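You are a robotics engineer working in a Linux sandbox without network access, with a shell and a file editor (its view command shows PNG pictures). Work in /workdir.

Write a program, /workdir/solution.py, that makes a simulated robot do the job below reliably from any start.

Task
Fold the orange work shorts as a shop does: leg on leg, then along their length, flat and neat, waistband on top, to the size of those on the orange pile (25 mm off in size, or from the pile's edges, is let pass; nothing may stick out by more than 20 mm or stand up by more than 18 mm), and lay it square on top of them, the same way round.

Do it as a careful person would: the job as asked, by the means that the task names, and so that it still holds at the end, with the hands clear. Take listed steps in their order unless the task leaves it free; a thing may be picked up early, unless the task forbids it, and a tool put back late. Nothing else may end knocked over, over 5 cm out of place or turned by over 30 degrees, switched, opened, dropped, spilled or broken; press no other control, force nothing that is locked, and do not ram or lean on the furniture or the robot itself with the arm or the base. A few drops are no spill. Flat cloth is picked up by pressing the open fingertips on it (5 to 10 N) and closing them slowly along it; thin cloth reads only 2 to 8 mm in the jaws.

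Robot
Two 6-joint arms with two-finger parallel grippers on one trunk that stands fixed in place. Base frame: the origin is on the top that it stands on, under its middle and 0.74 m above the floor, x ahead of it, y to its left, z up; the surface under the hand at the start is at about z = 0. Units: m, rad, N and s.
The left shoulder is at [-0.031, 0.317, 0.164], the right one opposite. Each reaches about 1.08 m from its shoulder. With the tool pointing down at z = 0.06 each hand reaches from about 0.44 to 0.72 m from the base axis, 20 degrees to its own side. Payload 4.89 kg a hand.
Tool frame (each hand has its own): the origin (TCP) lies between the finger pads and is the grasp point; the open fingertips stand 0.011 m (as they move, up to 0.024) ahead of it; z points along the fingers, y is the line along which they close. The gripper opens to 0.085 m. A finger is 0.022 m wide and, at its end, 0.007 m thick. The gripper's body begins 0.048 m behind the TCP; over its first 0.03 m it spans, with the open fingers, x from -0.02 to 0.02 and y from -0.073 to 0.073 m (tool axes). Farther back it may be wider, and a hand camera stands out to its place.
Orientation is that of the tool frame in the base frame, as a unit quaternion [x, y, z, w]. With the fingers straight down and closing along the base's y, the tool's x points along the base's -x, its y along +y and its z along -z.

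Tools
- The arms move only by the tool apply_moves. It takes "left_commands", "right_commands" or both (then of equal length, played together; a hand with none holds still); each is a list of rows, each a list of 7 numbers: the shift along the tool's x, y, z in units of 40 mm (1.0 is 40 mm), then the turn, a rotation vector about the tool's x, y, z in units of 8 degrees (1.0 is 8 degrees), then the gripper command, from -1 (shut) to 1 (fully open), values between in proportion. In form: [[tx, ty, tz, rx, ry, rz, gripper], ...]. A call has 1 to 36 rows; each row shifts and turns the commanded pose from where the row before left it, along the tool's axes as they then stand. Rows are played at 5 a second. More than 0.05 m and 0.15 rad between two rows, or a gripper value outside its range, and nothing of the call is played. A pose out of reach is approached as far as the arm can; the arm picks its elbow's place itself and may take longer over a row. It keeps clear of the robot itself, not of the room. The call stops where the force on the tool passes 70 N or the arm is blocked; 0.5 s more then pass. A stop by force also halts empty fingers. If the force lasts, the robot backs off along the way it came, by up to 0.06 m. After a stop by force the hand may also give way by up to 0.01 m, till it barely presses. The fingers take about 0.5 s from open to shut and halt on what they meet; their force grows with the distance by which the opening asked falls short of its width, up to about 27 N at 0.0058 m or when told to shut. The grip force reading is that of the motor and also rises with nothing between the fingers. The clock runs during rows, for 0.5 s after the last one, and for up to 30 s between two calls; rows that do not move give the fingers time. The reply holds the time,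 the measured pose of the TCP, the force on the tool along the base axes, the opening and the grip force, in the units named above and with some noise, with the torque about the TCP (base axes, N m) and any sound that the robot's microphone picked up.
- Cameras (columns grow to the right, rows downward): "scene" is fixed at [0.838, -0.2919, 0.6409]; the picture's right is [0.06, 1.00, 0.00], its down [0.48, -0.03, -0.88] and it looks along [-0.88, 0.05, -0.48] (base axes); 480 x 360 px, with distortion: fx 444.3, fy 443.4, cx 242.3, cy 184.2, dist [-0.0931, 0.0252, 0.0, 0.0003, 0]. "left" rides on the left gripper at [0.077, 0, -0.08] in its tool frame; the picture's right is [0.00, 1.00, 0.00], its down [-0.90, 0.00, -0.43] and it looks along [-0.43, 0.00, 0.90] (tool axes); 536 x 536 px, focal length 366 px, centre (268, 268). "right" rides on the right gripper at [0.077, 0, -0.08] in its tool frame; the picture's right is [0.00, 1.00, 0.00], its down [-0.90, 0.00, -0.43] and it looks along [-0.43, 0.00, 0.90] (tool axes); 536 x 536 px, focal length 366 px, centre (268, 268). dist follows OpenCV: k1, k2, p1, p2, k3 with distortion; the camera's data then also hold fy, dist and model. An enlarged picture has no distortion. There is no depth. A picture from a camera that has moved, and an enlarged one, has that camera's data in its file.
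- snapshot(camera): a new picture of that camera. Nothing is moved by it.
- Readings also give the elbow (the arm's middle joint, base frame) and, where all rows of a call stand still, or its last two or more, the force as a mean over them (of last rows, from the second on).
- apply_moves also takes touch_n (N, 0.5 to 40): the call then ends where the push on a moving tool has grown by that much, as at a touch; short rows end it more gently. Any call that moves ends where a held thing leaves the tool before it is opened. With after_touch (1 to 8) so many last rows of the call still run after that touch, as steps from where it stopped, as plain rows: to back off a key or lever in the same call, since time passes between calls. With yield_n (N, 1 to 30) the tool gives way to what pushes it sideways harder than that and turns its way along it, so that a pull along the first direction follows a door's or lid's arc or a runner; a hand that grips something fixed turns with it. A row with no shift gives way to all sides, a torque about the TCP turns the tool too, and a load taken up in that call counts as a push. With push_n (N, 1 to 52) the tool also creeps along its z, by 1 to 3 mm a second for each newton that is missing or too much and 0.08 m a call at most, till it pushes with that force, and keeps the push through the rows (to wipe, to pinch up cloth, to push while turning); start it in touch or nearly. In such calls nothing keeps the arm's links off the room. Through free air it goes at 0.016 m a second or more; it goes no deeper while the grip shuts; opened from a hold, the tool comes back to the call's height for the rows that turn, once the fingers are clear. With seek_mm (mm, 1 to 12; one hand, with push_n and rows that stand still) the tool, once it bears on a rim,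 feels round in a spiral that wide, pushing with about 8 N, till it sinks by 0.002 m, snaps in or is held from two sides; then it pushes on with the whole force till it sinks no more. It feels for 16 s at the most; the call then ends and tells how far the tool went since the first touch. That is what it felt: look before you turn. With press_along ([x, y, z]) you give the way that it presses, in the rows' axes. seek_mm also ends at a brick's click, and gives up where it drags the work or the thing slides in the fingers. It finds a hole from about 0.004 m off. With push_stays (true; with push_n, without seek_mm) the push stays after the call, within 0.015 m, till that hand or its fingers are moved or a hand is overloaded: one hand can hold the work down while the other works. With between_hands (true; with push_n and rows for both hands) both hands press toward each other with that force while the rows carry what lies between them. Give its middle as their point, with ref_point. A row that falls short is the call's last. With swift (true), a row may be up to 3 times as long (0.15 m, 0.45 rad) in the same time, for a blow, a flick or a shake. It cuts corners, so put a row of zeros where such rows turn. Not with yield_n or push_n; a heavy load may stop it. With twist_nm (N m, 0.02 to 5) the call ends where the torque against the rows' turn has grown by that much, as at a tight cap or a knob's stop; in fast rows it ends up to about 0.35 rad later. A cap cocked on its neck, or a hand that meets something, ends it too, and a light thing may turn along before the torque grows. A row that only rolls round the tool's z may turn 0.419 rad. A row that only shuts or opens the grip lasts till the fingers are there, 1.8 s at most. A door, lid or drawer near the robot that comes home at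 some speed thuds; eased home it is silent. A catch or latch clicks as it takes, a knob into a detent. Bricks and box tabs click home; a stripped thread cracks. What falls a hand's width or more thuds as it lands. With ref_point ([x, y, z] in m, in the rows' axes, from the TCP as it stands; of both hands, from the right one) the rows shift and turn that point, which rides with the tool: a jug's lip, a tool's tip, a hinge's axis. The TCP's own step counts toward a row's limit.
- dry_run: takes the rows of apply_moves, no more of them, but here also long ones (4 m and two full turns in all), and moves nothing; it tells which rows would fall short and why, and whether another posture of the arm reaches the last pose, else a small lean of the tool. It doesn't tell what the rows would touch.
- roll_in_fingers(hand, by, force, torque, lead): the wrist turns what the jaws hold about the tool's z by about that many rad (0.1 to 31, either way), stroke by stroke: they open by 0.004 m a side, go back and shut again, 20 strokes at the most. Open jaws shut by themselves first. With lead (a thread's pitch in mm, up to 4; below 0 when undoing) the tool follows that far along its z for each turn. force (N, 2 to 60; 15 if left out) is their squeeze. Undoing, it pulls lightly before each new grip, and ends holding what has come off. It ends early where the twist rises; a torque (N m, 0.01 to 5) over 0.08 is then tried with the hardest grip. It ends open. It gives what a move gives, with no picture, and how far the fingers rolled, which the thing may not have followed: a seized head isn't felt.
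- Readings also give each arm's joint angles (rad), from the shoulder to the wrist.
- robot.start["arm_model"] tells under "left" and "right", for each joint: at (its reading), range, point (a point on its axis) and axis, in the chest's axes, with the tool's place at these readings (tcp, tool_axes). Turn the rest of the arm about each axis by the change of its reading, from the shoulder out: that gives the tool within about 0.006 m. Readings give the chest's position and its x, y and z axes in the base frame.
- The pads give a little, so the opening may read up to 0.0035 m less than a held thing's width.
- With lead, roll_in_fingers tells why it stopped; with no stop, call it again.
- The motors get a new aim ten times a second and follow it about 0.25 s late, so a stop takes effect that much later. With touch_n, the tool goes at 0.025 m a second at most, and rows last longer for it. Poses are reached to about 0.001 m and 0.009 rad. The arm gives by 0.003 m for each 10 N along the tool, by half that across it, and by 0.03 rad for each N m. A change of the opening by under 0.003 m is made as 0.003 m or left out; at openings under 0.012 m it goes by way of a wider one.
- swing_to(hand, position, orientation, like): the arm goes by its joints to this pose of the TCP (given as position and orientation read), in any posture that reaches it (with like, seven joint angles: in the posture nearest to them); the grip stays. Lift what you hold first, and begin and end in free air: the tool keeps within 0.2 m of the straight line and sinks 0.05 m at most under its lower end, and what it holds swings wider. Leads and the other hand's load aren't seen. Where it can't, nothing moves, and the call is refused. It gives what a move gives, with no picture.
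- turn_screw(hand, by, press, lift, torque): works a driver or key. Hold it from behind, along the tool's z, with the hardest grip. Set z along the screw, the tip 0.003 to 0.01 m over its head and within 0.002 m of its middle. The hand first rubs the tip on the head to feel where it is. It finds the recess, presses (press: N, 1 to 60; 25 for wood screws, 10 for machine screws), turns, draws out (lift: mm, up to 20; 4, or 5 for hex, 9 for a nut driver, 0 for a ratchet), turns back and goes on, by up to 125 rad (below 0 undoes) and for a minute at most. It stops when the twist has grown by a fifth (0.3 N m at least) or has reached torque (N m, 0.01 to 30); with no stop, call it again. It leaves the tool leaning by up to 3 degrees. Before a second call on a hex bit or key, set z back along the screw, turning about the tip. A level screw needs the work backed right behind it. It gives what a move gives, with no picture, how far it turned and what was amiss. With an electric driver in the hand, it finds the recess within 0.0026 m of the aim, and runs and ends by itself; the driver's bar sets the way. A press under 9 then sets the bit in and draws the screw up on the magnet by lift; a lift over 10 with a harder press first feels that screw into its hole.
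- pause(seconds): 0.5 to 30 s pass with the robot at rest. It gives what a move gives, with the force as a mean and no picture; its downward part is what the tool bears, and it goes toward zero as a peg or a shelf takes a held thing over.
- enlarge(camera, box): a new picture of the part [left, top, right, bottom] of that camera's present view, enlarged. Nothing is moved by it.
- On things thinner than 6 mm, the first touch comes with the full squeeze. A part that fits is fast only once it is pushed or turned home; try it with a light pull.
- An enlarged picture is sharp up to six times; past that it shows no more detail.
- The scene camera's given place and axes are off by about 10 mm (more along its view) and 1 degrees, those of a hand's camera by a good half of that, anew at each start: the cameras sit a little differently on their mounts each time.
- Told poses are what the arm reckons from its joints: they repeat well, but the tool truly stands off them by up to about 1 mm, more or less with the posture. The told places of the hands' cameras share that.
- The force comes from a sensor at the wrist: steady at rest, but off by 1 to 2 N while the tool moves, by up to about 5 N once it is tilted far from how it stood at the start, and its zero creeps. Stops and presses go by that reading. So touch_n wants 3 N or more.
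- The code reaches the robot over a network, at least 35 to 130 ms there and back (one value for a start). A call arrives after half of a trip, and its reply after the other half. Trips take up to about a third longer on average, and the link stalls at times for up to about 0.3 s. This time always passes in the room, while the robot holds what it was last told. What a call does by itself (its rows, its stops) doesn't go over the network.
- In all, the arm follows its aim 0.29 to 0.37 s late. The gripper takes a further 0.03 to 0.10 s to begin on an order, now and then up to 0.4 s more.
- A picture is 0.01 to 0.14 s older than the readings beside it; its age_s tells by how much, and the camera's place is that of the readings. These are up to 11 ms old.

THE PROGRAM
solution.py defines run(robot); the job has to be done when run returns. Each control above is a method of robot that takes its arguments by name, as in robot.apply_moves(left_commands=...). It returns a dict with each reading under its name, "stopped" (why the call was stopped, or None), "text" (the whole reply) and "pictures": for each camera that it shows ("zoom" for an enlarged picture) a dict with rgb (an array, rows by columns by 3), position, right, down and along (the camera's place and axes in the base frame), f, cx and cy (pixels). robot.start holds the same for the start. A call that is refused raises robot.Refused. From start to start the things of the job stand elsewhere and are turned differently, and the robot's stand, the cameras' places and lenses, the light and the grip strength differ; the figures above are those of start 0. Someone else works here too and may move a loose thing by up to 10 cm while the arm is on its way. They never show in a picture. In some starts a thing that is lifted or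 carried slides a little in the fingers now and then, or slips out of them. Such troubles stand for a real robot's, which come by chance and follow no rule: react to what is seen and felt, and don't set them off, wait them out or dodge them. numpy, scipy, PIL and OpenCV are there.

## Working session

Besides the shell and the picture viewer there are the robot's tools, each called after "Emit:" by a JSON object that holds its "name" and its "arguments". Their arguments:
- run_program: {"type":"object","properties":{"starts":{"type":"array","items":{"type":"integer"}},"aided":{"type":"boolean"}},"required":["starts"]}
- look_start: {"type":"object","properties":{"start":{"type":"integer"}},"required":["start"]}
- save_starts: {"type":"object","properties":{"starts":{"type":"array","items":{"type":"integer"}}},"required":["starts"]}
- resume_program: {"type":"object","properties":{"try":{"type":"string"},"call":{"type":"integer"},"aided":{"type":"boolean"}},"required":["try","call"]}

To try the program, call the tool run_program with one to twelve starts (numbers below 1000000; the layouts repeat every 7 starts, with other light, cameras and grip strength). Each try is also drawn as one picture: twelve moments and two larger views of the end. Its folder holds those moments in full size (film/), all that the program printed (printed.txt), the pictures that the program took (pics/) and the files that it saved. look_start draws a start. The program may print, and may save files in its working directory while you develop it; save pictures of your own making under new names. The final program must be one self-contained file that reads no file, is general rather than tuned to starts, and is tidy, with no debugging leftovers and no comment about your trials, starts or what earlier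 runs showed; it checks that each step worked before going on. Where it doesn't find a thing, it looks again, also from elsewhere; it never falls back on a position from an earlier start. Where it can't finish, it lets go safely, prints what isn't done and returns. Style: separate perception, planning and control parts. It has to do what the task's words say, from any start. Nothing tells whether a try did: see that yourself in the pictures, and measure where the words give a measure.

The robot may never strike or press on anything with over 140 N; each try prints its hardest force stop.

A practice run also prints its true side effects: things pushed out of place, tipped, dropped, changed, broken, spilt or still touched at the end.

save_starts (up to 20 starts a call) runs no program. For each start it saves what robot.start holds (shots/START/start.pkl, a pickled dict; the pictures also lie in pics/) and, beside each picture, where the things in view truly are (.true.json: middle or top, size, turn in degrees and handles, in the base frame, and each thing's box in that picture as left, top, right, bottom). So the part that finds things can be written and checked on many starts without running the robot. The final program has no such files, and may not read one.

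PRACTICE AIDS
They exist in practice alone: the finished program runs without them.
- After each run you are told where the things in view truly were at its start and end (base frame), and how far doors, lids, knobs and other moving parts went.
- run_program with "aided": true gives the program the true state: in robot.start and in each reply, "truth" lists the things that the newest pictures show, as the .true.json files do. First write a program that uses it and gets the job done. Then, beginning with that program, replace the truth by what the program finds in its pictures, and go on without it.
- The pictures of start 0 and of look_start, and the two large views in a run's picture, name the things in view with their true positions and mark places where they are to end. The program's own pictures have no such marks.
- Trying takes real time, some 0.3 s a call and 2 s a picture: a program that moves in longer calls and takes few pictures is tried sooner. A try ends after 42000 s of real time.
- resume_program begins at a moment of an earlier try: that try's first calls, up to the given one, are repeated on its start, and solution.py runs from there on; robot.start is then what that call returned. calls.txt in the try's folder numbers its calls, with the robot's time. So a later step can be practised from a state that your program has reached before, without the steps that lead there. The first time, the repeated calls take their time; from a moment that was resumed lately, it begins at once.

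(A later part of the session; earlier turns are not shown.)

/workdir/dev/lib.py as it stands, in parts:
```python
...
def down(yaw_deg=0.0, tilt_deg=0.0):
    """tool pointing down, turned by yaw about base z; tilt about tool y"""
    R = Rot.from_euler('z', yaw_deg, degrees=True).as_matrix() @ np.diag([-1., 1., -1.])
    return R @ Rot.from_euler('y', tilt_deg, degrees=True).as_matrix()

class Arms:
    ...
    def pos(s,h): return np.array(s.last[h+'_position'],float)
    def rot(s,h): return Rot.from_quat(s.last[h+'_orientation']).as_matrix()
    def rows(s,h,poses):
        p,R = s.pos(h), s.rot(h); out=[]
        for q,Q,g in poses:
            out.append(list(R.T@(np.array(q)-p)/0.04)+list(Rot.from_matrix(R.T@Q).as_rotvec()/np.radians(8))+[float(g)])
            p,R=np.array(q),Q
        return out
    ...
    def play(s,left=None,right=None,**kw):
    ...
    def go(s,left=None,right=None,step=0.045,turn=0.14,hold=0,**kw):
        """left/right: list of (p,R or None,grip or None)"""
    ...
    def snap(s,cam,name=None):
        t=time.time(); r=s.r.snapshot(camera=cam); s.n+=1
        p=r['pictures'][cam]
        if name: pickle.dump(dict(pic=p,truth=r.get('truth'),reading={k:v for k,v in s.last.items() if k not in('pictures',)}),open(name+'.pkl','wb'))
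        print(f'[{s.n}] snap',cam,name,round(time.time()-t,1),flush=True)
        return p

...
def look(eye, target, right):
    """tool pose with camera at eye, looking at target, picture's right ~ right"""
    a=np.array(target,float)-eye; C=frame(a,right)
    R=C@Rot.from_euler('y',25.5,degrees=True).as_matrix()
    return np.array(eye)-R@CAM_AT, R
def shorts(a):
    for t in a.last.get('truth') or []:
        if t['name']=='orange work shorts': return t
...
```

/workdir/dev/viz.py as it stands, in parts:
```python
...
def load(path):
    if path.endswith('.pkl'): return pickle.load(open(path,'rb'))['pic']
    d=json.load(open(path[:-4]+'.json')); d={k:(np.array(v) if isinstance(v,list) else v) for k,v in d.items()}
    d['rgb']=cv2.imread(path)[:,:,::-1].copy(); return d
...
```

View /workdir/pics/a.png

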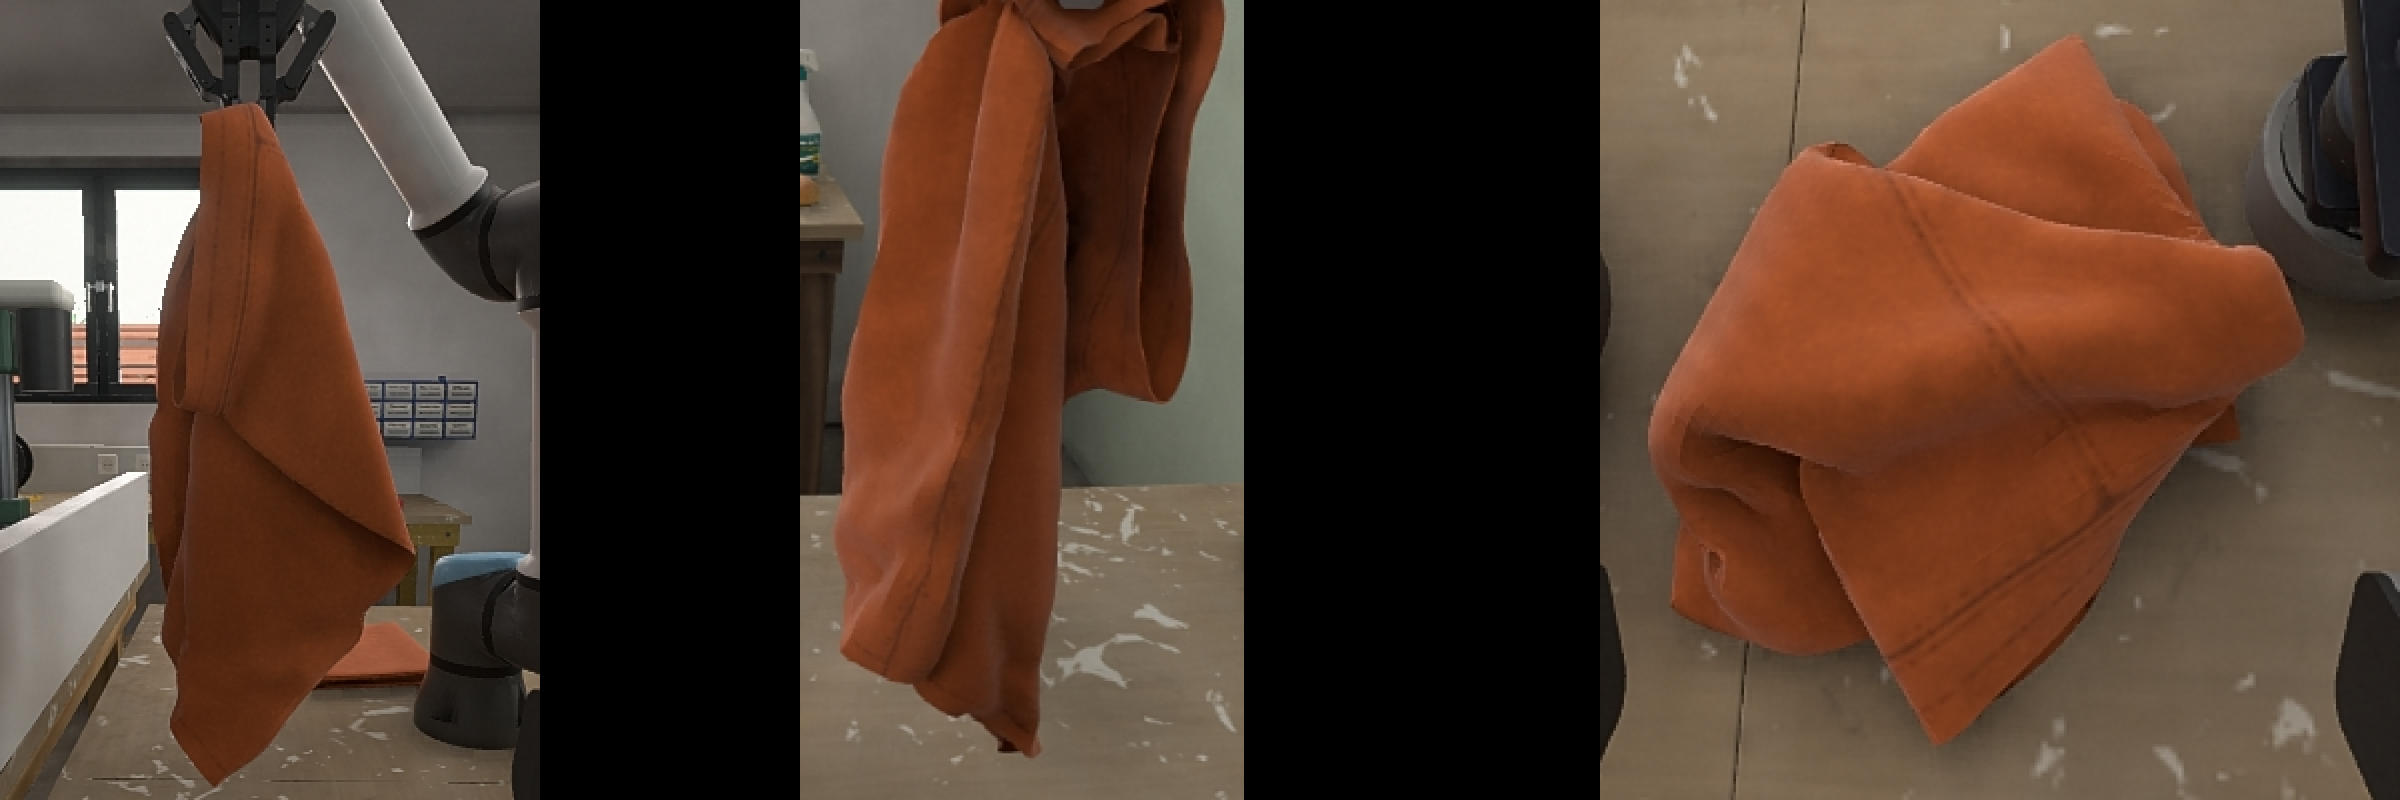

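```bash
cd /workdir && cat > dev/kin.py <<'E'
class Chain:
    """Forward and inverse kinematics of one arm, from the robot's own arm model."""
    def __init__(s, start, hand):
        m=start['arm_model'][hand]; use=[0,1,3,4,5,6]
        C=np.array(start['chest axes'],float).T; o=np.array(start['chest position'],float)
        s.q0=np.array(m['at'])[use]; s.lim=np.array(m['range'])[use]
        s.pt=np.array(m['point'])[use]@C.T+o; s.ax=np.array(m['axis'])[use]@C.T
        s.ax/=np.linalg.norm(s.ax,axis=1)[:,None]
        s.tcp=C@m['tcp']+o; s.R0=Rot.from_matrix(C@np.array(m['tool_axes']).T).as_matrix()
        s.K=[np.array([[0,-a[2],a[1]],[a[2],0,-a[0]],[-a[1],a[0],0]]) for a in s.ax]
    def fk(s,q):
        R=np.eye(3); t=np.zeros(3); P=[];A=[]
        for i in range(6):
            P.append(R@s.pt[i]+t); A.append(R@s.ax[i]); d=q[i]-s.q0[i]; K=s.K[i]
            r=np.eye(3)+np.sin(d)*K+(1-np.cos(d))*K@K
            t=t+R@(s.pt[i]-r@s.pt[i]); R=R@r
        return R@s.tcp+t, R@s.R0, np.array(P), np.array(A)
    def ik(s,p,R,q,n=30):
        q=np.array(q,float)
        for _ in range(n):
            x,Q,P,A=s.fk(q); e=np.r_[p-x,0.3*cv2.Rodrigues(R@Q.T)[0].ravel()]
            if np.linalg.norm(e)<3e-4: break
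            J=np.vstack([np.cross(A,x-P).T,0.3*A.T])
            d=J.T@np.linalg.solve(J@J.T+1e-4*np.eye(6),e)
            q=np.clip(q+d*min(1,0.3/np.abs(d).max()),s.lim[:,0],s.lim[:,1])
        return q,np.linalg.norm(e)
    def balls(s,q):
        x,R,P,A=s.fk(q); out=[]
        def cap(a,b,r,n): out.extend(np.r_[a+(b-a)*t,r] for t in np.linspace(0,1,n))
        side=(P[1]-P[0])/np.linalg.norm(P[1]-P[0])
        cap(P[0]-[0,0,0.09],P[0],0.075,2); cap(P[0],P[1],0.075,3)
        cap(P[1],P[2],0.058,7); cap(P[2]+0.02*side,P[2]-0.131*side,0.065,3); cap(P[2]-0.131*side,P[3],0.048,8)
        cap(P[3]-0.01*side,P[4],0.055,3); cap(P[4],P[5],0.055,3); cap(P[5]-0.01*R[:,2],x-0.13*R[:,2],0.052,3)
        for l in ([0,0,-0.1,0.04],[0.077,0,-0.09,0.03],[0,0.05,-0.05,0.025],[0,-0.05,-0.05,0.025]):
            out.append(np.r_[x+R@l[:3],l[3]])
        return np.array(out)
def joints(reading,h): return np.array(reading[h+'_joint angles'])[[0,1,3,4,5,6]]
def room_gap(B):
    B=B[5:]
    dx=np.maximum(0.58-B[:,0],B[:,0]-0.66).clip(0); dz=(B[:,2]-0.28).clip(0)
    return dict(wall=(np.hypot(dx,dz)-B[:,3]).min(), table=(B[:,2]-B[:,3]).min(), pole=(np.hypot(B[:,0]+0.01,B[:,1])-0.03-B[:,3]).min())
def pair_gap(B,C): return (np.linalg.norm(B[:,None,:3]-C[None,:,:3],axis=2)-B[:,None,3]-C[None,:,3]).min()
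def self_gap(B): return pair_gap(B[:12],B[29:])
E
cat > dev/fake.py <<'E'
"""Kinematic stand-in for the robot: checks reach and clearance of a script without cloth."""
import sys,pickle,numpy as np,cv2
exec(open('/workdir/dev/lib.py').read()); exec(open('/workdir/dev/kin.py').read())
class Fake:
    class Refused(Exception): pass
    def __init__(s,start=0,reading=None):
        s.start=pickle.load(open(f'/workdir/shots/{start}/start.pkl','rb')); s.ch={h:Chain(s.start,h) for h in('left','right')}
        if reading: s.start.update(reading)
        s.q={h:joints(s.start,h) for h in s.ch}; s.state=dict(s.start); s.t=0; s.truth=None
    def apply_moves(s,left_commands=None,right_commands=None,**kw):
        cmd={h:c for h,c in(('left',left_commands),('right',right_commands)) if c}; n=len(next(iter(cmd.values())))
        pose={h:s.ch[h].fk(s.q[h])[:2] for h in cmd}; worst={}
        for k in range(n):
            for h in cmd:
                r=np.array(cmd[h][k]); p,R=pose[h]; lim=3 if kw.get('swift') else 1
                assert np.linalg.norm(r[:3])*0.04<=0.05*lim and (np.linalg.norm(r[3:6])*np.radians(8)<=0.15*lim or np.abs(r[:5]).max()<1e-3),r
                pose[h]=(p+R@r[:3]*0.04,R@Rot.from_rotvec(r[3:6]*np.radians(8)).as_matrix())
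                q,e=s.ch[h].ik(*pose[h],s.q[h]); dq=np.abs(q-s.q[h]).max(); s.q[h]=q
                B=s.ch[h].balls(q); g=room_gap(B); g['reach']=-e if e>0.002 else 1; g['self']=self_gap(B); g['dq']=0.35-dq if dq>0.35 else 1; g['sing']=abs(np.sin(q[4]))*0.15
                for a,b in g.items(): worst[h[0]+'.'+a]=min(worst.get(h[0]+'.'+a,(9,0)),(round(float(b),3),k))
                s.state[h+'_finger_gap']=round(0.0425*(r[6]+1),4)
            worst['pair']=min(worst.get('pair',(9,0)),(round(float(pair_gap(*(s.ch[h].balls(s.q[h]) for h in s.ch))),3),k))
        bad={k:v for k,v in worst.items() if v[0]<0.02}
        for h in s.ch:
            p,R=s.ch[h].fk(s.q[h])[:2]; s.state[h+'_position']=p.round(4).tolist(); s.state[h+'_orientation']=Rot.from_matrix(R).as_quat().tolist()
            s.state[h+'_joint angles']=np.insert(s.q[h],2,0).round(3).tolist()
        print('   q',*(s.q[h].round(2) for h in cmd),'  !!!! '+str(bad) if bad else '')
        s.t+=n*0.2+0.5; s.state['time']=s.t; s.state['truth']=s.truth
        return dict(s.state)
    def snapshot(s,camera): return dict(s.start)
    def enlarge(s,camera,box): return dict(pictures=dict(zoom=s.start['pictures'][camera]))
    def pause(s,seconds): s.t+=seconds; return dict(s.state)
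E
cat > /tmp/t.py <<'E'
exec(open('/workdir/dev/fake.py').read())
r=Fake(); a=Arms(r)
a.go(left=look((0.2,-0.13,0.42),(0.08,-0.17,0),(0,1,0)),right=look((0.26,-0.72,0.38),(0.2,-0.7,0),(0,1,0)))
a.go(left=((0.40,0.2,0.4),down(0)),right=look((0.45,-0.85,0.2),(0.22,-0.72,0),(0.5,1,0)))
a.go(right=[((0.4,-0.6,0.35),down(0)),((0.38,-0.2,0.3),down(60)),((0.16,-0.17,0.2),down(90))])
a.go(right=((0.16,-0.17,0.02),None))
a.go(left=look((0.36,0.5,0.4),(0.36,-0.1,0.3),(-1,0,0)),right=((0.2,-0.15,0.3),None))
a.go(right=((0.36,-0.1,0.62),None))
E
python3 /tmp/t.py
```

```text
   q [0.84 0.3  1.36 1.19 0.99 0.69] [-1.   -0.06  1.84  1.38  2.04 -0.91] 
[1] t=1.7 real=0.0 | l [0.2052, -0.1393, 0.3093] F[0.0, 0.0, 0.0] gap 0.085 | r [0.2777, -0.714, 0.271] F[0.0, 0.0, 0.0] gap 0.085 
   q [ 0.24 -0.25  1.65  1.4   1.57  0.24] [-0.94  0.97  0.99  0.62  2.   -0.12]   !!!! {'r.wall': (-0.055, 8)}
[2] t=4.0 real=0.0 | l [0.4, 0.2, 0.4] F[0.0, 0.0, 0.0] gap 0.085 | r [0.3958, -0.8181, 0.1085] F[0.0, 0.0, 0.0] gap 0.085 
   q [ 0.67 -0.64  2.37  1.73  1.57 -0.9 ]   !!!! {'r.wall': (-0.033, 0)}
[3] t=9.7 real=0.1 | l [0.4, 0.2, 0.4] F[0.0, 0.0, 0.0] gap 0.085 | r [0.16, -0.17, 0.2] F[0.0, 0.0, 0.0] gap 0.085 
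   q [ 0.67 -0.24  2.74  2.5   1.57 -0.9 ] 
[4] t=11.2 real=0.0 | l [0.4, 0.2, 0.4] F[0.0, 0.0, 0.0] gap 0.085 | r [0.16, -0.1701, 0.0199] F[0.0, 0.0, 0.0] gap 0.085 
   q [-0.99  0.11  2.03  0.24  1.02 -0.18] [ 0.64 -0.54  2.08  1.54  1.57 -0.93] 
[5] t=15.1 real=0.1 | l [0.36, 0.4018, 0.3481] F[0.0, 0.0, 0.0] gap 0.085 | r [0.1998, -0.1501, 0.3] F[0.0, 0.0, 0.0] gap 0.085 
   q [ 0.51  0.09  0.71  0.79  1.57 -1.06] 
[6] t=17.4 real=0.0 | l [0.36, 0.4018, 0.3481] F[0.0, 0.0, 0.0] gap 0.085 | r [0.3599, -0.1001, 0.6199] F[0.0, 0.0, 0.0] gap 0.085 
```

```bash
cd /workdir && cat > /tmp/t.py <<'E'
exec(open('/workdir/dev/fake.py').read())
r=Fake()
def track(h,way):
    ch=r.ch[h]; q=r.q[h].copy(); p,R=ch.fk(q)[:2]
    for P,Q in way:
        rv=Rot.from_matrix(R.T@Q).as_rotvec(); worst=0
        for t in np.linspace(0,1,15)[1:]:
            q,e=ch.ik(p+(np.array(P)-p)*t,R@Rot.from_rotvec(rv*t).as_matrix(),q); worst=max(worst,e)
        p,R=np.array(P),Q
    B=ch.balls(q); g=room_gap(B); g['self']=self_gap(B)
    return q,worst,g
def side(h,t,az=0,roll=0):
    s=1 if h=='right' else -1
    return Rot.from_euler('z',az*s,degrees=True).as_matrix()@Rot.from_euler('x',s*t,degrees=True).as_matrix()@down(-90*s+roll)
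for h in ('right','left'):
  s=1 if h=='right' else -1
  for t in (0,30,45,60,90,120):
    out=[]
    for y in (0.2,0.1,0,-0.1):
        ok=[]
        for z in np.arange(0.04,1.05,0.04):
            q,e,g=track(h,[((0.35,-s*y,0.4),side(h,min(t,45))),((0.35,-s*y,0.4),side(h,t)),((0.35,-s*y,z),side(h,t))])
            ok.append('x' if e>0.002 else ('#' if min(g.values())>0.01 else min(g,key=g.get)[0]))
        out.append(''.join(ok))
    print(h,t,*out)
E
python3 /tmp/t.py
```

```text
right 0 #################xxxxxxxxx ################xxxxxxxxxx ###############xxxxxxxxxxx ##############xxxxxxxxxxxx
right 30 ##################xxxxxxxx ##################xxxxxxxx ##################xxxxxxxx #################xxxxxxxxx
right 45 ###################xxxxxxx ###################xxxxxxx ###################xxxxxxx ###################xxxxxxx
right 60 ###################xxxxxxx ####################xxxxxx #####################xxxxx #####################xxxxx
right 90 t###################xxxxxx t###################xxxxxx xxxxxxxxxxxxxxxxxxxxxxxxxx xxxxxxxxxxxxxxxxxxxxxxxxxx
right 120 ttt###############xxxxxxxx tttt##########xxxxxxxxxxxx xxxxxxxxxxxxxxxxxxxxxxxxxx xxxxxxxxxxxxxxxxxxxxxxxxxx
left 0 #################xxxxxxxxx ################xxxxxxxxxx ###############xxxxxxxxxxx ##############xxxxxxxxxxxx
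left 30 ##################xxxxxxxx ##################xxxxxxxx ##################xxxxxxxx #################xxxxxxxxx
left 45 ###################xxxxxxx ###################xxxxxxx ###################xxxxxxx ###################xxxxxxx
left 60 ###################xxxxxxx ####################xxxxxx #####################xxxxx #####################xxxxx
left 90 t###################xxxxxx t###################xxxxxx xxxxxxxxxxxxxxxxxxxxxxxxxx xxxxxxxxxxxxxxxxxxxxxxxxxx
left 120 ttt###############xxxxxxxx tttt##########xxxxxxxxxxxx xxxxxxxxxxxxxxxxxxxxxxxxxx xxxxxxxxxxxxxxxxxxxxxxxxxx
```

```bash
cd /workdir && cat >> dev/lib.py <<'E'

def side(h,t,az=0,yaw=90):
    """tool leaning t degrees from straight down toward the other arm; camera on own side / underneath"""
    s=1 if h=='right' else -1
    return Rot.from_euler('z',az*s,degrees=True).as_matrix()@Rot.from_euler('x',s*t,degrees=True).as_matrix()@down(yaw*s)
def ext(gap): return 0.024-0.0571*(1-np.sqrt(1-(gap/2/0.0571-0.109)**2))
def G(gap): return float(np.clip(gap/0.0425-1,-1,1))
def smooth(a,left=None,right=None,step=0.045,turn=0.135,hold=0,ramp=3,**kw):
    """polyline through waypoints with eased ends"""
    tg={h:(t if isinstance(t,list) else [t]) for h,t in (('left',left),('right',right)) if t is not None}
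    W={}
    for h in tg:
        W[h]=[(a.pos(h),a.rot(h),a.grip[h])]
        for t in tg[h]:
            t=tuple(t)+(None,None); p,R,g=W[h][-1]
            W[h].append((p if t[0] is None else np.array(t[0],float),R if t[1] is None else t[1],g if t[2] is None else t[2]))
    m=len(next(iter(W.values())))-1
    cost=np.array([max(max(np.linalg.norm(W[h][k+1][0]-W[h][k][0])/step,Rot.from_matrix(W[h][k][1].T@W[h][k+1][1]).magnitude()/turn,1e-3) for h in W) for k in range(m)])
    S=np.r_[0,np.cumsum(cost)]; n=1
    prof=lambda n: np.minimum(1,np.minimum(np.arange(1,n+1),np.arange(n,0,-1))/(ramp+1))
    while prof(n).sum()<S[-1]: n+=1
    u=np.cumsum(prof(n)); u*=S[-1]/u[-1]; out={}
    for h in W:
        out[h]=[]
        for x in u:
            k=min(np.searchsorted(S,x-1e-9)-1,m-1); k=max(k,0); f=(x-S[k])/cost[k]; (p,R,_),(q,Q,g)=W[h][k],W[h][k+1]
            out[h].append((p+(q-p)*f,R@Rot.from_rotvec(Rot.from_matrix(R.T@Q).as_rotvec()*f).as_matrix(),g))
        out[h]+=[out[h][-1]]*hold
    if step>0.05 or turn>0.15: kw['swift']=True
    return a.play(out.get('left'),out.get('right'),**kw)
def orange(rgb):
    f=cv2.GaussianBlur(rgb,(0,0),0.8).astype(np.float32)+2; r,g,b=f[...,0],f[...,1],f[...,2]
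    return (r>1.55*g)&(r>2.0*b)&(r>35)&(g>0.9*b)&(r<4.5*g)
def project(p,P):
    d=np.asarray(P,float)-np.array(p['position']); z=d@np.array(p['along']); x=d@np.array(p['right'])/z; y=d@np.array(p['down'])/z
    return np.stack([np.where(z>0,p['cx']+p['f']*x,-1e4),np.where(z>0,p['cy']+p['f']*y,-1e4)],-1)
def plan_mask(p,x0,x1,y0,y1,z=0.004,res=0.002):
    Y,X=np.meshgrid(np.arange(y0,y1,res),np.arange(x0,x1,res)); uv=project(p,np.stack([X,Y,X*0+z],-1)).astype(np.float32)
    m=cv2.remap(orange(p['rgb']).astype(np.uint8),uv[...,0],uv[...,1],cv2.INTER_NEAREST)
    m=cv2.morphologyEx(m,cv2.MORPH_OPEN,np.ones((3,3),np.uint8))
    n,l,st,_=cv2.connectedComponentsWithStats(m)
    if n<2: return np.zeros((0,2))
    k=1+np.argmax(st[1:,4]); return np.stack([X[l==k],Y[l==k]],1)
def grab(a,h,xy,R,gap=0.085,z=0.0,n=4,above=0.08,way=[]):
    """fingertips down to height z, close with the tips kept at that height"""
    smooth(a,**{h:way+[((*xy,above),R,G(gap))]},step=0.09,turn=0.3,ramp=1)
    p=a.pos(h); rows=[(np.r_[xy,zz],R,G(gap)) for zz in np.linspace(above,z+ext(gap),4)[1:]]
    rows+=[rows[-1]]
    for g in np.linspace(gap,0,n+1)[1:]: rows.append((np.r_[xy,z+ext(g)],R,G(g)))
    rows+=[rows[-1]]
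    return a.play(**{h:rows})
def start_no():
    import os,re
    m=re.search(r'start(\d+)',os.getcwd()); return int(m.group(1)) if m else int(os.environ.get('ST',0))
def tr(a):
    t=shorts(a)
    if t: print('   truth hem',t['own_corners'][:2],'waist',t['own_corners'][2:],'neck',t['neck'],'open',t['lies_open'],'top',t['top_z'])
E
cat > dev/e2.py <<'E'
def tip_of(pts,s):
    if len(pts)==0: return np.array([0.33,0.1*s]),np.array([0.,s])
    t=pts[np.argmax(pts[:,1]*s)]; near=pts[np.linalg.norm(pts-t,axis=1)<0.06]; d=t-near.mean(0)
    return t,d/np.linalg.norm(d)
def run(robot):
    a=Arms(robot); k=start_no()%4
    xy=[(0.16,-0.17),(0.10,-0.14),(0.20,-0.18),(0.05,-0.14)][k]
    z=[0.005,0.04,0.0,0.04][k]
    smooth(a,left=((0.38,0.35,0.42),down(0)),right=((0.38,-0.3,0.36),down(45)),step=0.1,turn=0.3,ramp=1)
    grab(a,'right',xy,down(90),z=z,above=0.15,way=[((*xy,0.3),down(90))])
    hold,free='right','left'
    for it in range(3):
        s=1 if hold=='right' else -1
        eye=np.array([0.33,0.55*s,0.42])
        w=[((0.25,-0.13,0.35),None)] if it==0 else []
        smooth(a,**{hold:w+[((0.32,0.0,0.79),side(hold,55))],free:[((0.36,0.45*s,0.36),side(free,20,0,-90))]*len(w)+[look(eye,(0.32,0,0.42),(-s,0,0))]},hold=2)
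        a.snap(free); a.snap('scene'); tr(a)
        smooth(a,**{hold:[((0.32,-0.03*s,0.66),side(hold,45)),((0.33,-0.40*s,0.33),side(hold,10,0,45))],free:[((0.36,0.4*s,0.36),side(free,20,0,-70)),((0.33,0.1*s,0.33),down(0,25))]})
        p=a.snap(free); tr(a)
        t,d=tip_of(plan_mask(p,0.1,0.56,-0.35,0.35),s); print('tip',t,d)
        if it==2: break
        g=t-0.03*d; yaw=np.degrees(np.arctan2(-d[1],-d[0])); yaw=(yaw+180)%360-180   # camera on the tip's side
        grab(a,free,g,down(yaw),gap=0.07,z=-0.001,above=0.06)
        a.snap(free); tr(a)
        smooth(a,**{free:((0.33,0.1*s,0.3),side(free,10),None),hold:((0.33,-0.38*s,0.2),None,None)})
        a.play(**{hold:[(a.pos(hold),a.rot(hold),1.0)]*2})
        hold,free=free,hold
E
cat > /tmp/t.py <<'E'
import sys
exec(open('/workdir/dev/fake.py').read()); exec(open(sys.argv[1]).read())
import os
run(Fake(int(os.environ.get('ST',0))))
E
cd /tmp && ST=3 python3 /tmp/t.py /workdir/dev/e2.py | cut -c1-220
```

```text
   q [-0.21 -0.43  1.71  1.28  1.57 -0.21] [-0.04 -0.42  1.86  1.44  1.57 -0.83] 
[1] t=1.7 real=0.0 | l [0.3805, 0.3507, 0.4198] F[0.0, 0.0, 0.0] gap 0.085 | r [0.3799, -0.2995, 0.36] F[0.0, 0.0, 0.0] gap 0.085 
   q [ 1.11 -0.55  2.47  1.92  1.57 -0.46]   !!!! {'r.dq': (-0.009, 3)}
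[2] t=3.6 real=0.0 | l [0.3805, 0.3507, 0.4198] F[0.0, 0.0, 0.0] gap 0.085 | r [0.05, -0.1401, 0.1499] F[0.0, 0.0, 0.0] gap 0.085 
   q [ 1.11 -0.36  2.64  2.28  1.57 -0.46] 
[3] t=5.9 real=0.0 | l [0.3805, 0.3507, 0.4198] F[0.0, 0.0, 0.0] gap 0.085 | r [0.05, -0.14, 0.0639] F[0.0, 0.0, 0.0] gap 0.0 
   q [-1.11  0.14  2.02  0.1   1.17 -0.2 ] [ 0.3  -0.07  0.76  1.1   0.67 -1.07] 
[4] t=12.4 real=0.1 | l [0.3281, 0.4447, 0.3849] F[0.0, 0.0, 0.0] gap 0.085 | r [0.32, -0.0, 0.7899] F[0.0, 0.0, 0.0] gap 0.0 
[5] snap left None 0.0
[6] snap scene None 0.0
   q [ 0.43 -0.03  1.6   1.17  1.39  0.4 ] [-0.6  -0.63  2.02  1.29  1.43 -1.39] 
[7] t=18.3 real=0.1 | l [0.3299, 0.1, 0.33] F[0.0, 0.0, 0.0] gap 0.085 | r [0.3298, -0.4, 0.33] F[0.0, 0.0, 0.0] gap 0.0 
[8] snap left None 0.0
tip [0.33 0.1 ] [0. 1.]
   q [ 0.61  0.12  2.26  2.38  1.57 -0.96] 
[9] t=20.2 real=0.0 | l [0.33, 0.07, 0.06] F[0.0, 0.0, 0.0] gap 0.07 | r [0.3298, -0.4, 0.33] F[0.0, 0.0, 0.0] gap 0.0 
   q [ 0.61  0.21  2.3   2.5   1.57 -0.96] 
[10] t=22.5 real=0.0 | l [0.33, 0.07, 0.0229] F[0.0, 0.0, 0.0] gap 0.0 | r [0.3298, -0.4, 0.33] F[0.0, 0.0, 0.0] gap 0.0 
[11] snap left None 0.0
   q [ 0.45 -0.3   1.97  1.75  1.41 -1.12] [-0.53 -0.64  2.36  1.63  1.42 -1.32] 
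[12] t=25.0 real=0.0 | l [0.3299, 0.1, 0.3] F[0.0, 0.0, 0.0] gap 0.0 | r [0.33, -0.38, 0.2] F[0.0, 0.0, 0.0] gap 0.0 
   q [-0.53 -0.64  2.36  1.63  1.42 -1.32] 
[13] t=25.9 real=0.0 | l [0.3299, 0.1, 0.3] F[0.0, 0.0, 0.0] gap 0.0 | r [0.33, -0.38, 0.2] F[0.0, 0.0, 0.0] gap 0.085 
   q [ 0.3  -0.07  0.76  1.1   0.67 -1.07] [-1.1   0.14  2.01  0.1   1.17 -0.2 ] 
[14] t=31.4 real=0.1 | l [0.32, 0.0001, 0.7899] F[0.0, 0.0, 0.0] gap 0.0 | r [0.3281, -0.4446, 0.3849] F[0.0, 0.0, 0.0] gap 0.085 
[15] snap right None 0.0
[16] snap scene None 0.0
   q [-0.6  -0.63  2.02  1.29  1.43 -1.39] [ 0.43 -0.03  1.6   1.17  1.39  0.4 ] 
[17] t=37.3 real=0.1 | l [0.3298, 0.3999, 0.3301] F[0.0, 0.0, 0.0] gap 0.0 | r [0.3299, -0.1, 0.33] F[0.0, 0.0, 0.0] gap 0.085 
[18] snap right None 0.0
tip [ 0.33 -0.1 ] [ 0. -1.]
   q [ 0.61  0.12  2.26  2.38  1.57 -0.97] 
[19] t=39.2 real=0.0 | l [0.3298, 0.3999, 0.3301] F[0.0, 0.0, 0.0] gap 0.0 | r [0.33, -0.07, 0.06] F[0.0, 0.0, 0.0] gap 0.07 
   q [ 0.61  0.21  2.3   2.5   1.57 -0.97] 
[20] t=41.5 real=0.0 | l [0.3298, 0.3999, 0.3301] F[0.0, 0.0, 0.0] gap 0.0 | r [0.33, -0.07, 0.0229] F[0.0, 0.0, 0.0] gap 0.0 
[21] snap right None 0.0
   q [-0.53 -0.64  2.36  1.63  1.42 -1.32] [ 0.45 -0.3   1.97  1.75  1.41 -1.12] 
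[22] t=44.0 real=0.0 | l [0.33, 0.38, 0.2] F[0.0, 0.0, 0.0] gap 0.0 | r [0.3299, -0.1001, 0.3] F[0.0, 0.0, 0.0] gap 0.0 
   q [-0.53 -0.64  2.36  1.63  1.42 -1.32] 
[23] t=44.9 real=0.0 | l [0.33, 0.38, 0.2] F[0.0, 0.0, 0.0] gap 0.085 | r [0.3299, -0.1001, 0.3] F[0.0, 0.0, 0.0] gap 0.0 
   q [-1.1   0.14  2.02  0.1   1.17 -0.2 ] [ 0.3  -0.07  0.76  1.1   0.67 -1.07] 
[24] t=50.4 real=0.1 | l [0.3281, 0.4447, 0.3849] F[0.0, 0.0, 0.0] gap 0.085 | r [0.32, 0.0, 0.79] F[0.0, 0.0, 0.0] gap 0.0 
[25] snap left None 0.0
[26] snap scene None 0.0
   q [ 0.43 -0.03  1.6   1.17  1.39  0.4 ] [-0.6  -0.63  2.02  1.29  1.43 -1.39] 
[27] t=56.3 real=0.1 | l [0.3299, 0.0999, 0.3299] F[0.0, 0.0, 0.0] gap 0.085 | r [0.3298, -0.3999, 0.33] F[0.0, 0.0, 0.0] gap 0.0 
[28] snap left None 0.0
tip [0.33 0.1 ] [0. 1.]
```

```bash
cd /workdir && sed -i 's/(0.05,-0.14)\]/(0.06,-0.15)]/' dev/e2.py && cat dev/lib.py dev/e2.py > solution.py
```

```text
(no output)
```

Emit:
{"name": "run_program", "arguments": {"starts": [0,1,2,3], "aided": true}}

```text
start 0: the program ran to its end; ended at 67 s after 28 calls; force stops 0; side effects: ws shorts is still touched; picture: runs/005_start0/film.png
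truly, at the start (base frame, m): orange work shorts middle [0.077, -0.173, 0.03], its own corners (two of the hem, then the upper outer ends) [[0.02, -0.175, 0.001], [0.109, -0.068, 0.002], [0.053, -0.143, 0.029], [0.187, -0.122, 0.002]], the middle of its top edge [0.156, -0.108, 0.002], 22% lying open; folded orange shorts middle [0.207, -0.688, 0.024], turned -84.0 degrees; folded orange shorts middle [0.19, -0.699, 0.008], turned -86.0 degrees
truly, at the end (base frame, m): orange work shorts middle [0.351, -0.265, 0.081], its own corners (two of the hem, then the upper outer ends) [[0.333, -0.403, 0.282], [0.347, 0.004, 0.011], [0.343, -0.119, 0.002], [0.32, -0.358, 0.003]], the middle of its top edge [0.364, -0.229, 0.001], 24% lying open; folded orange shorts middle [0.207, -0.688, 0.024], turned -84.0 degrees; folded orange shorts middle [0.19, -0.699, 0.008], turned -86.0 degrees
en 0.14 top 0.343
[12] t=30.6 real=92.3 | l [0.3276, 0.0976, 0.2983] F[-0.5, -6.4, -3.6] gap 0.0036 | r [0.3302, -0.3789, 0.1995] F[-0.6, 6.5, 0.6] gap 0.0109 
[13] t=32.6 real=38.5 | l [0.3279, 0.0986, 0.2986] F[-0.4, -0.4, -1.3] gap 0.0036 | r [0.3305, -0.3786, 0.1993] F[-0.5, -0.2, -0.4] gap 0.0848 
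[14] t=38.4 real=114.7 | l [0.3212, -0.001, 0.7892] F[0.2, 1.2, -5.7] gap 0.0036 | r [0.3279, -0.445, 0.3859] F[-3.0, -1.3, 2.2] gap 0.0848 
[15] snap right None 3.8
[16] snap scene None 3.0
   truth hem [[0.413, -0.086, 0.157], [0.332, -0.016, 0.749]] waist [[0.203, -0.057, 0.398], [0.263, -0.131, 0.185]] neck [0.29, 0.013, 0.289] open 0.12 top 0.796
[17] t=44.7 real=125.8 | l [0.3314, 0.4003, 0.3303] F[-0.6, -0.3, -1.5] gap 0.0036 | r [0.3304, -0.0995, 0.33] F[-0.7, -0.3, 0.6] gap 0.0848 
[18] snap right None 3.3
   truth hem [[0.441, -0.043, 0.002], [0.327, 0.421, 0.294]] waist [[0.279, 0.301, 0.009], [0.287, -0.055, 0.004]] neck [0.306, 0.127, 0.002] open 0.28 top 0.33
tip [ 0.39  -0.064] [-0.01822169 -0.99983397]
[19] t=47.0 real=43.7 | l [0.3315, 0.4001, 0.3304] F[-0.4, -0.4, -1.5] gap 0.0036 | r [0.3897, -0.0345, 0.0607] F[0.6, 0.3, 0.3] gap 0.07 
[20] t=50.5 real=73.2 | l [0.3314, 0.4001, 0.3304] F[-0.6, -0.3, -1.5] gap 0.0036 | r [0.3923, -0.0337, 0.0259] F[-0.6, 0.1, 10.0] gap 0.0059 
[21] snap right None 3.0
   truth hem [[0.411, -0.04, 0.001], [0.328, 0.421, 0.294]] waist [[0.279, 0.301, 0.009], [0.29, -0.054, 0.002]] neck [0.306, 0.127, 0.002] open 0.27 top 0.33
[22] t=53.4 real=60.2 | l [0.3301, 0.3803, 0.2005] F[0.1, -0.2, -0.9] gap 0.0036 | r [0.3291, -0.0983, 0.297] F[-0.3, 0.2, -1.2] gap 0.0053 
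[23] t=55.1 real=31.2 | l [0.3301, 0.3804, 0.2005] F[-0.2, -0.2, -0.6] gap 0.0851 | r [0.3293, -0.0983, 0.297] F[-0.2, 0.3, -1.2] gap 0.0053 
[24] t=60.9 real=104.3 | l [0.3284, 0.4449, 0.3847] F[2.4, 0.5, -2.5] gap 0.0851 | r [0.32, -0.0017, 0.7904] F[-0.9, -1.7, -2.3] gap 0.0053 
[25] snap left None 3.0
[26] snap scene None 2.6
   truth hem [[0.334, 0.027, 0.762], [0.342, 0.088, 0.214]] waist [[0.321, 0.019, 0.248], [0.284, -0.035, 0.438]] neck [0.416, 0.042, 0.356] open 0.11 top 0.817
[27] t=67.2 real=114.1 | l [0.3302, 0.1, 0.3295] F[0.8, -0.9, 0.3] gap 0.0851 | r [0.3295, -0.3984, 0.3284] F[0.1, 0.5, -0.5] gap 0.0053 
[28] snap left None 3.0
   truth hem [[0.332, -0.403, 0.282], [0.347, 0.004, 0.011]] waist [[0.343, -0.119, 0.002], [0.32, -0.358, 0.003]] neck [0.364, -0.229, 0.001] open 0.25 top 0.34
tip [0.35  0.006] [-0.25006056  0.9682302 ]

start 1: the program crashed; ended at 2 s after 3 calls; force stops 2, the hardest at 109 N; side effects: none; picture: runs/005_start1/film.png
truly, at the start (base frame, m): orange work shorts middle [0.077, -0.173, 0.03], its own corners (two of the hem, then the upper outer ends) [[0.02, -0.175, 0.001], [0.109, -0.068, 0.002], [0.053, -0.143, 0.029], [0.187, -0.122, 0.002]], the middle of its top edge [0.156, -0.108, 0.002], 22% lying open
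truly, at the end (base frame, m): orange work shorts middle [0.077, -0.173, 0.03], its own corners (two of the hem, then the upper outer ends) [[0.02, -0.175, 0.001], [0.109, -0.068, 0.002], [0.053, -0.143, 0.029], [0.187, -0.122, 0.002]], the middle of its top edge [0.156, -0.108, 0.002], 22% lying open
[1] t=1.1 real=3.1 | l [0.3842, -0.0078, 0.3062] F[-0.8, -1.5, 0.2] gap 0.0851 | r [0.6376, -0.2817, 0.2778] F[3.8, 0.2, -2.3] gap 0.0844 stopped in row 3 (right hand): the force on the tool passed its limit at 90 N (the readings are from after the stop); the commanded pose is now the measured one
[2] t=2.1 real=2.5 | l [0.3841, -0.0133, 0.3049] F[-0.1, 0.4, -0.3] gap 0.0851 | r [0.6371, -0.281, 0.2793] F[2.8, -0.6, -1.3] gap 0.0847 stopped in row 2 (right hand): the force on the tool passed its limit at 109 N (the readings are from after the stop); the commanded pose is now the measured one
Traceback (most recent call last):
  File "solution.py", line 144, in run
    grab(a,'right',xy,down(90),z=z,above=0.15,way=[((*xy,0.3),down(90))])
    ~~~~^^^^^^^^^^^^^^^^^^^^^^^^^^^^^^^^^^^^^^^^^^^^^^^^^^^^^^^^^^^^^^^^^
  File "solution.py", line 128, in grab
    return a.play(**{h:rows})
           ~~~~~~^^^^^^^^^^^^
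  File "solution.py", line 32, in play
    s.last=s.r.apply_moves(**args,**kw); s.n+=1
           ~~~~~~~~~~~~~~~^^^^^^^^^^^^^
Refused: row 1 steps farther than a row can; nothing moved

start 2: the program ran to its end; ended at 71 s after 28 calls; force stops 0; side effects: ws shorts is still touched; picture: runs/005_start2/film.png
truly, at the start (base frame, m): orange work shorts middle [0.077, -0.173, 0.03], its own corners (two of the hem, then the upper outer ends) [[0.02, -0.175, 0.001], [0.109, -0.068, 0.002], [0.053, -0.143, 0.029], [0.187, -0.122, 0.002]], the middle of its top edge [0.156, -0.108, 0.002], 22% lying open
truly, at the end (base frame, m): orange work shorts middle [0.33, -0.279, 0.108], its own corners (two of the hem, then the upper outer ends) [[0.33, -0.431, 0.225], [0.34, -0.004, 0.002], [0.42, -0.16, 0.002], [0.315, -0.398, 0.115]], the middle of its top edge [0.405, -0.295, 0.018], 25% lying open
pen 0.22 top 0.341
[12] t=35.0 real=61.3 | l [0.3287, 0.0985, 0.2974] F[0.2, -1.2, -2.2] gap 0.0031 | r [0.3308, -0.3799, 0.2005] F[0.0, 0.7, -0.4] gap 0.0068 
[13] t=36.6 real=29.6 | l [0.3288, 0.0985, 0.2975] F[-0.2, -0.3, -1.8] gap 0.0031 | r [0.3308, -0.38, 0.2004] F[-0.5, -0.1, 0.7] gap 0.0847 
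[14] t=42.3 real=87.7 | l [0.3214, 0.0006, 0.7908] F[-0.8, 0.0, -2.8] gap 0.0031 | r [0.3288, -0.4437, 0.3845] F[-5.4, 0.2, -2.1] gap 0.0847 
[15] snap right None 3.3
[16] snap scene None 2.9
   truth hem [[0.402, -0.04, 0.137], [0.327, -0.005, 0.772]] waist [[0.328, -0.09, 0.362], [0.29, -0.034, 0.158]] neck [0.218, -0.007, 0.257] open 0.13 top 0.796
[17] t=48.5 real=136.1 | l [0.3311, 0.3999, 0.3288] F[0.2, -0.1, -0.6] gap 0.0031 | r [0.3317, -0.1003, 0.3292] F[-1.4, -1.6, 0.7] gap 0.0847 
[18] snap right None 2.8
   truth hem [[0.416, -0.008, 0.001], [0.325, 0.409, 0.311]] waist [[0.33, 0.16, 0.007], [0.282, 0.039, 0.001]] neck [0.293, 0.2, 0.002] open 0.29 top 0.329
tip [ 0.32 -0.05] [-0.09677684 -0.9953061 ]
[19] t=50.7 real=42.7 | l [0.3311, 0.3996, 0.329] F[-0.1, -0.1, -0.5] gap 0.0031 | r [0.3229, -0.0207, 0.0601] F[0.5, -0.4, 0.4] gap 0.07 
[20] t=54.4 real=87.8 | l [0.3311, 0.3996, 0.329] F[0.0, -0.4, -0.6] gap 0.0031 | r [0.3243, -0.0186, 0.0279] F[1.7, 0.4, 12.8] gap 0.0054 
[21] snap right None 3.1
   truth hem [[0.392, -0.024, 0.002], [0.325, 0.409, 0.311]] waist [[0.329, 0.16, 0.007], [0.288, 0.036, 0.001]] neck [0.293, 0.2, 0.002] open 0.27 top 0.33
[22] t=57.1 real=59.6 | l [0.3296, 0.3796, 0.2008] F[0.1, -0.2, -0.8] gap 0.0031 | r [0.33, -0.0985, 0.2952] F[-0.3, 0.7, -1.6] gap 0.0051 
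[23] t=58.8 real=28.4 | l [0.3297, 0.3795, 0.2006] F[0.2, 0.1, -0.4] gap 0.0853 | r [0.3301, -0.0983, 0.2951] F[-0.6, 0.5, -1.8] gap 0.0051 
[24] t=64.5 real=105.8 | l [0.3281, 0.4448, 0.3846] F[-4.8, 0.1, 0.4] gap 0.0853 | r [0.3187, -0.0013, 0.7908] F[-3.4, -0.1, -2.8] gap 0.0051 
[25] snap left None 2.5
[26] snap scene None 2.1
   truth hem [[0.361, 0.009, 0.711], [0.339, 0.116, 0.228]] waist [[0.38, 0.074, 0.329], [0.32, -0.025, 0.614]] neck [0.402, 0.057, 0.501] open 0.11 top 0.805
[27] t=70.7 real=116.9 | l [0.3305, 0.1, 0.3295] F[0.5, 0.2, -0.1] gap 0.0853 | r [0.3311, -0.3992, 0.3294] F[-0.1, 0.4, -1.2] gap 0.0048 
[28] snap left None 2.7
   truth hem [[0.33, -0.431, 0.225], [0.34, -0.004, 0.002]] waist [[0.42, -0.16, 0.002], [0.315, -0.398, 0.115]] neck [0.404, -0.294, 0.018] open 0.25 top 0.33
tip [3.42000000e-01 3.33066907e-16] [0.0639756  0.99795146]

start 3: the program ran to its end; ended at 64 s after 28 calls; force stops 0; side effects: none; picture: runs/005_start3/film.png
truly, at the start (base frame, m): orange work shorts middle [0.077, -0.173, 0.03], its own corners (two of the hem, then the upper outer ends) [[0.02, -0.175, 0.001], [0.109, -0.068, 0.002], [0.053, -0.143, 0.029], [0.187, -0.122, 0.002]], the middle of its top edge [0.156, -0.108, 0.002], 22% lying open
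truly, at the end (base frame, m): orange work shorts middle [0.311, -0.413, 0.034], its own corners (two of the hem, then the upper outer ends) [[0.227, -0.41, 0.001], [0.323, -0.415, 0.001], [0.415, -0.353, 0.001], [0.31, -0.387, 0.005]], the middle of its top edge [0.35, -0.359, 0.002], 18% lying open
.137], [0.33, -0.409, 0.08]] neck [0.369, -0.366, 0.185] open 0.14 top 0.349
[12] t=29.7 real=54.4 | l [0.3303, 0.1005, 0.2986] F[-0.4, 0.7, -0.2] gap 0.0 | r [0.3298, -0.3802, 0.2006] F[-1.1, -0.2, -0.4] gap 0.0068 
[13] t=31.2 real=26.4 | l [0.3304, 0.1005, 0.2985] F[-0.4, 0.2, -0.3] gap 0.0 | r [0.3299, -0.3803, 0.2005] F[-1.4, -0.1, 0.7] gap 0.0847 
[14] t=37.0 real=24.5 | l [0.3188, 0.0008, 0.7904] F[-0.3, 0.7, 0.5] gap 0.0 | r [0.3277, -0.4443, 0.3849] F[-3.4, -1.7, 0.1] gap 0.0847 
[15] snap right None 2.2
[16] snap scene None 1.1
   truth hem [[0.227, -0.41, 0.001], [0.323, -0.415, 0.001]] waist [[0.415, -0.353, 0.001], [0.31, -0.387, 0.005]] neck [0.35, -0.359, 0.002] open 0.18 top 0.091
[17] t=43.5 real=18.2 | l [0.3334, 0.4002, 0.3302] F[0.3, 0.7, 0.6] gap 0.0 | r [0.3313, -0.0999, 0.329] F[-3.4, -1.4, -0.6] gap 0.0847 
[18] snap right None 1.6
   truth hem [[0.227, -0.41, 0.001], [0.323, -0.415, 0.001]] waist [[0.415, -0.353, 0.001], [0.31, -0.387, 0.005]] neck [0.35, -0.359, 0.002] open 0.18 top 0.091
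tip [ 0.216 -0.35 ] [-0.92061636 -0.39046832]
[19] t=45.7 real=12.9 | l [0.3335, 0.3999, 0.3302] F[0.1, 0.7, 0.6] gap 0.0 | r [0.247, -0.3319, 0.0663] F[-0.6, -0.2, 0.3] gap 0.0695 
[20] t=46.7 real=16.5 | l [0.3334, 0.4, 0.3302] F[0.1, 0.7, 0.8] gap 0.0 | r [0.2467, -0.3321, 0.0654] F[-0.5, 0.1, 0.3] gap 0.0695 
[21] snap right None 2.7
   truth hem [[0.227, -0.41, 0.001], [0.323, -0.415, 0.001]] waist [[0.415, -0.353, 0.001], [0.31, -0.387, 0.005]] neck [0.35, -0.359, 0.002] open 0.18 top 0.091
[22] t=50.0 real=24.0 | l [0.3297, 0.3803, 0.1999] F[0.0, 0.2, 0.3] gap 0.0 | r [0.3292, -0.1003, 0.2995] F[-1.4, -0.7, 0.0] gap 0.0 
[23] t=51.8 real=5.5 | l [0.3297, 0.3804, 0.2001] F[-0.1, 0.1, 0.2] gap 0.0851 | r [0.3293, -0.1006, 0.2994] F[-1.1, -0.7, -0.1] gap 0.0 
[24] t=57.5 real=15.2 | l [0.3287, 0.4445, 0.3847] F[-2.9, 0.7, 2.8] gap 0.0851 | r [0.3201, 0.0012, 0.7903] F[-2.2, 0.0, -0.4] gap 0.0 
[25] snap left None 1.6
[26] snap scene None 1.1
   truth hem [[0.227, -0.41, 0.001], [0.323, -0.415, 0.001]] waist [[0.415, -0.353, 0.001], [0.31, -0.387, 0.005]] neck [0.35, -0.359, 0.002] open 0.18 top 0.091
[27] t=64.0 real=17.5 | l [0.3306, 0.0996, 0.3285] F[-1.7, -0.7, 0.7] gap 0.0851 | r [0.3314, -0.3998, 0.3295] F[-1.4, 0.7, 0.2] gap 0.0 
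[28] snap left None 1.7
   truth hem [[0.227, -0.41, 0.001], [0.323, -0.415, 0.001]] waist [[0.415, -0.353, 0.001], [0.31, -0.387, 0.005]] neck [0.35, -0.359, 0.002] open 0.18 top 0.091
tip [0.33 0.1 ] [0. 1.]
```

```bash
cd /workdir; for s in 0 2 3; do python3 dev/viz.py runs/005_start$s 1 100 400 4; cp pics/a.png pics/s$s.png; done; grep -E '^\[|truth|tip' runs/005_start0/printed.txt | head -16 | cut -c1-200
```

```text
[1] t=2.0 real=5.1 | l [0.3796, 0.3498, 0.4199] F[0.2, -0.3, 0.2] gap 0.0851 | r [0.3804, -0.2998, 0.3604] F[0.0, -0.2, 0.3] gap 0.0851 
[2] t=3.9 real=5.3 | l [0.3799, 0.3498, 0.4199] F[0.1, -0.5, -0.2] gap 0.0851 | r [0.1586, -0.1698, 0.1507] F[0.2, 0.0, 0.1] gap 0.0851 
[3] t=7.7 real=106.9 | l [0.3799, 0.3499, 0.4199] F[-0.4, -0.7, 0.0] gap 0.0851 | r [0.1613, -0.1691, 0.0316] F[-1.8, 0.3, 13.2] gap 0.0129 
[4] t=14.4 real=189.4 | l [0.3287, 0.4444, 0.3854] F[2.9, 0.4, -2.4] gap 0.0851 | r [0.3206, 0.0028, 0.7857] F[-1.1, -1.3, -2.0] gap 0.0109 
[5] snap left None 4.0
[6] snap scene None 2.4
   truth hem [[0.373, -0.02, 0.388], [0.326, 0.084, 0.283]] waist [[0.339, 0.117, 0.618], [0.332, 0.065, 0.801]] neck [0.315, 0.07, 0.803] open 0.08 top 0.813
[7] t=20.8 real=146.3 | l [0.3313, 0.1003, 0.3298] F[0.8, -1.2, -0.4] gap 0.0851 | r [0.3299, -0.3999, 0.3288] F[-0.1, -0.3, -1.6] gap 0.0109 
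[8] snap left None 3.6
   truth hem [[0.321, -0.398, 0.002], [0.373, -0.178, 0.003]] waist [[0.393, -0.342, 0.12], [0.377, -0.379, 0.293]] neck [0.389, -0.361, 0.307] open 0.15 top 0.343
tip [ 0.338 -0.172] [-0.06377873  0.99796406]
[9] t=23.1 real=51.6 | l [0.3389, -0.2032, 0.0612] F[-0.4, -0.1, 0.3] gap 0.0703 | r [0.3298, -0.3999, 0.3293] F[0.3, 0.0, -1.2] gap 0.0109 
[10] t=26.5 real=68.5 | l [0.3414, -0.2027, 0.0266] F[0.7, 0.4, 8.2] gap 0.0079 | r [0.3298, -0.3997, 0.3293] F[0.0, 0.0, -1.7] gap 0.0109 
[11] snap left None 2.8
   truth hem [[0.321, -0.398, 0.002], [0.348, -0.184, 0.001]] waist [[0.395, -0.349, 0.12], [0.377, -0.379, 0.293]] neck [0.39, -0.363, 0.309] open 0.14 top 0.343
[12] t=30.6 real=92.3 | l [0.3276, 0.0976, 0.2983] F[-0.5, -6.4, -3.6] gap 0.0036 | r [0.3302, -0.3789, 0.1995] F[-0.6, 6.5, 0.6] gap 0.0109 
```

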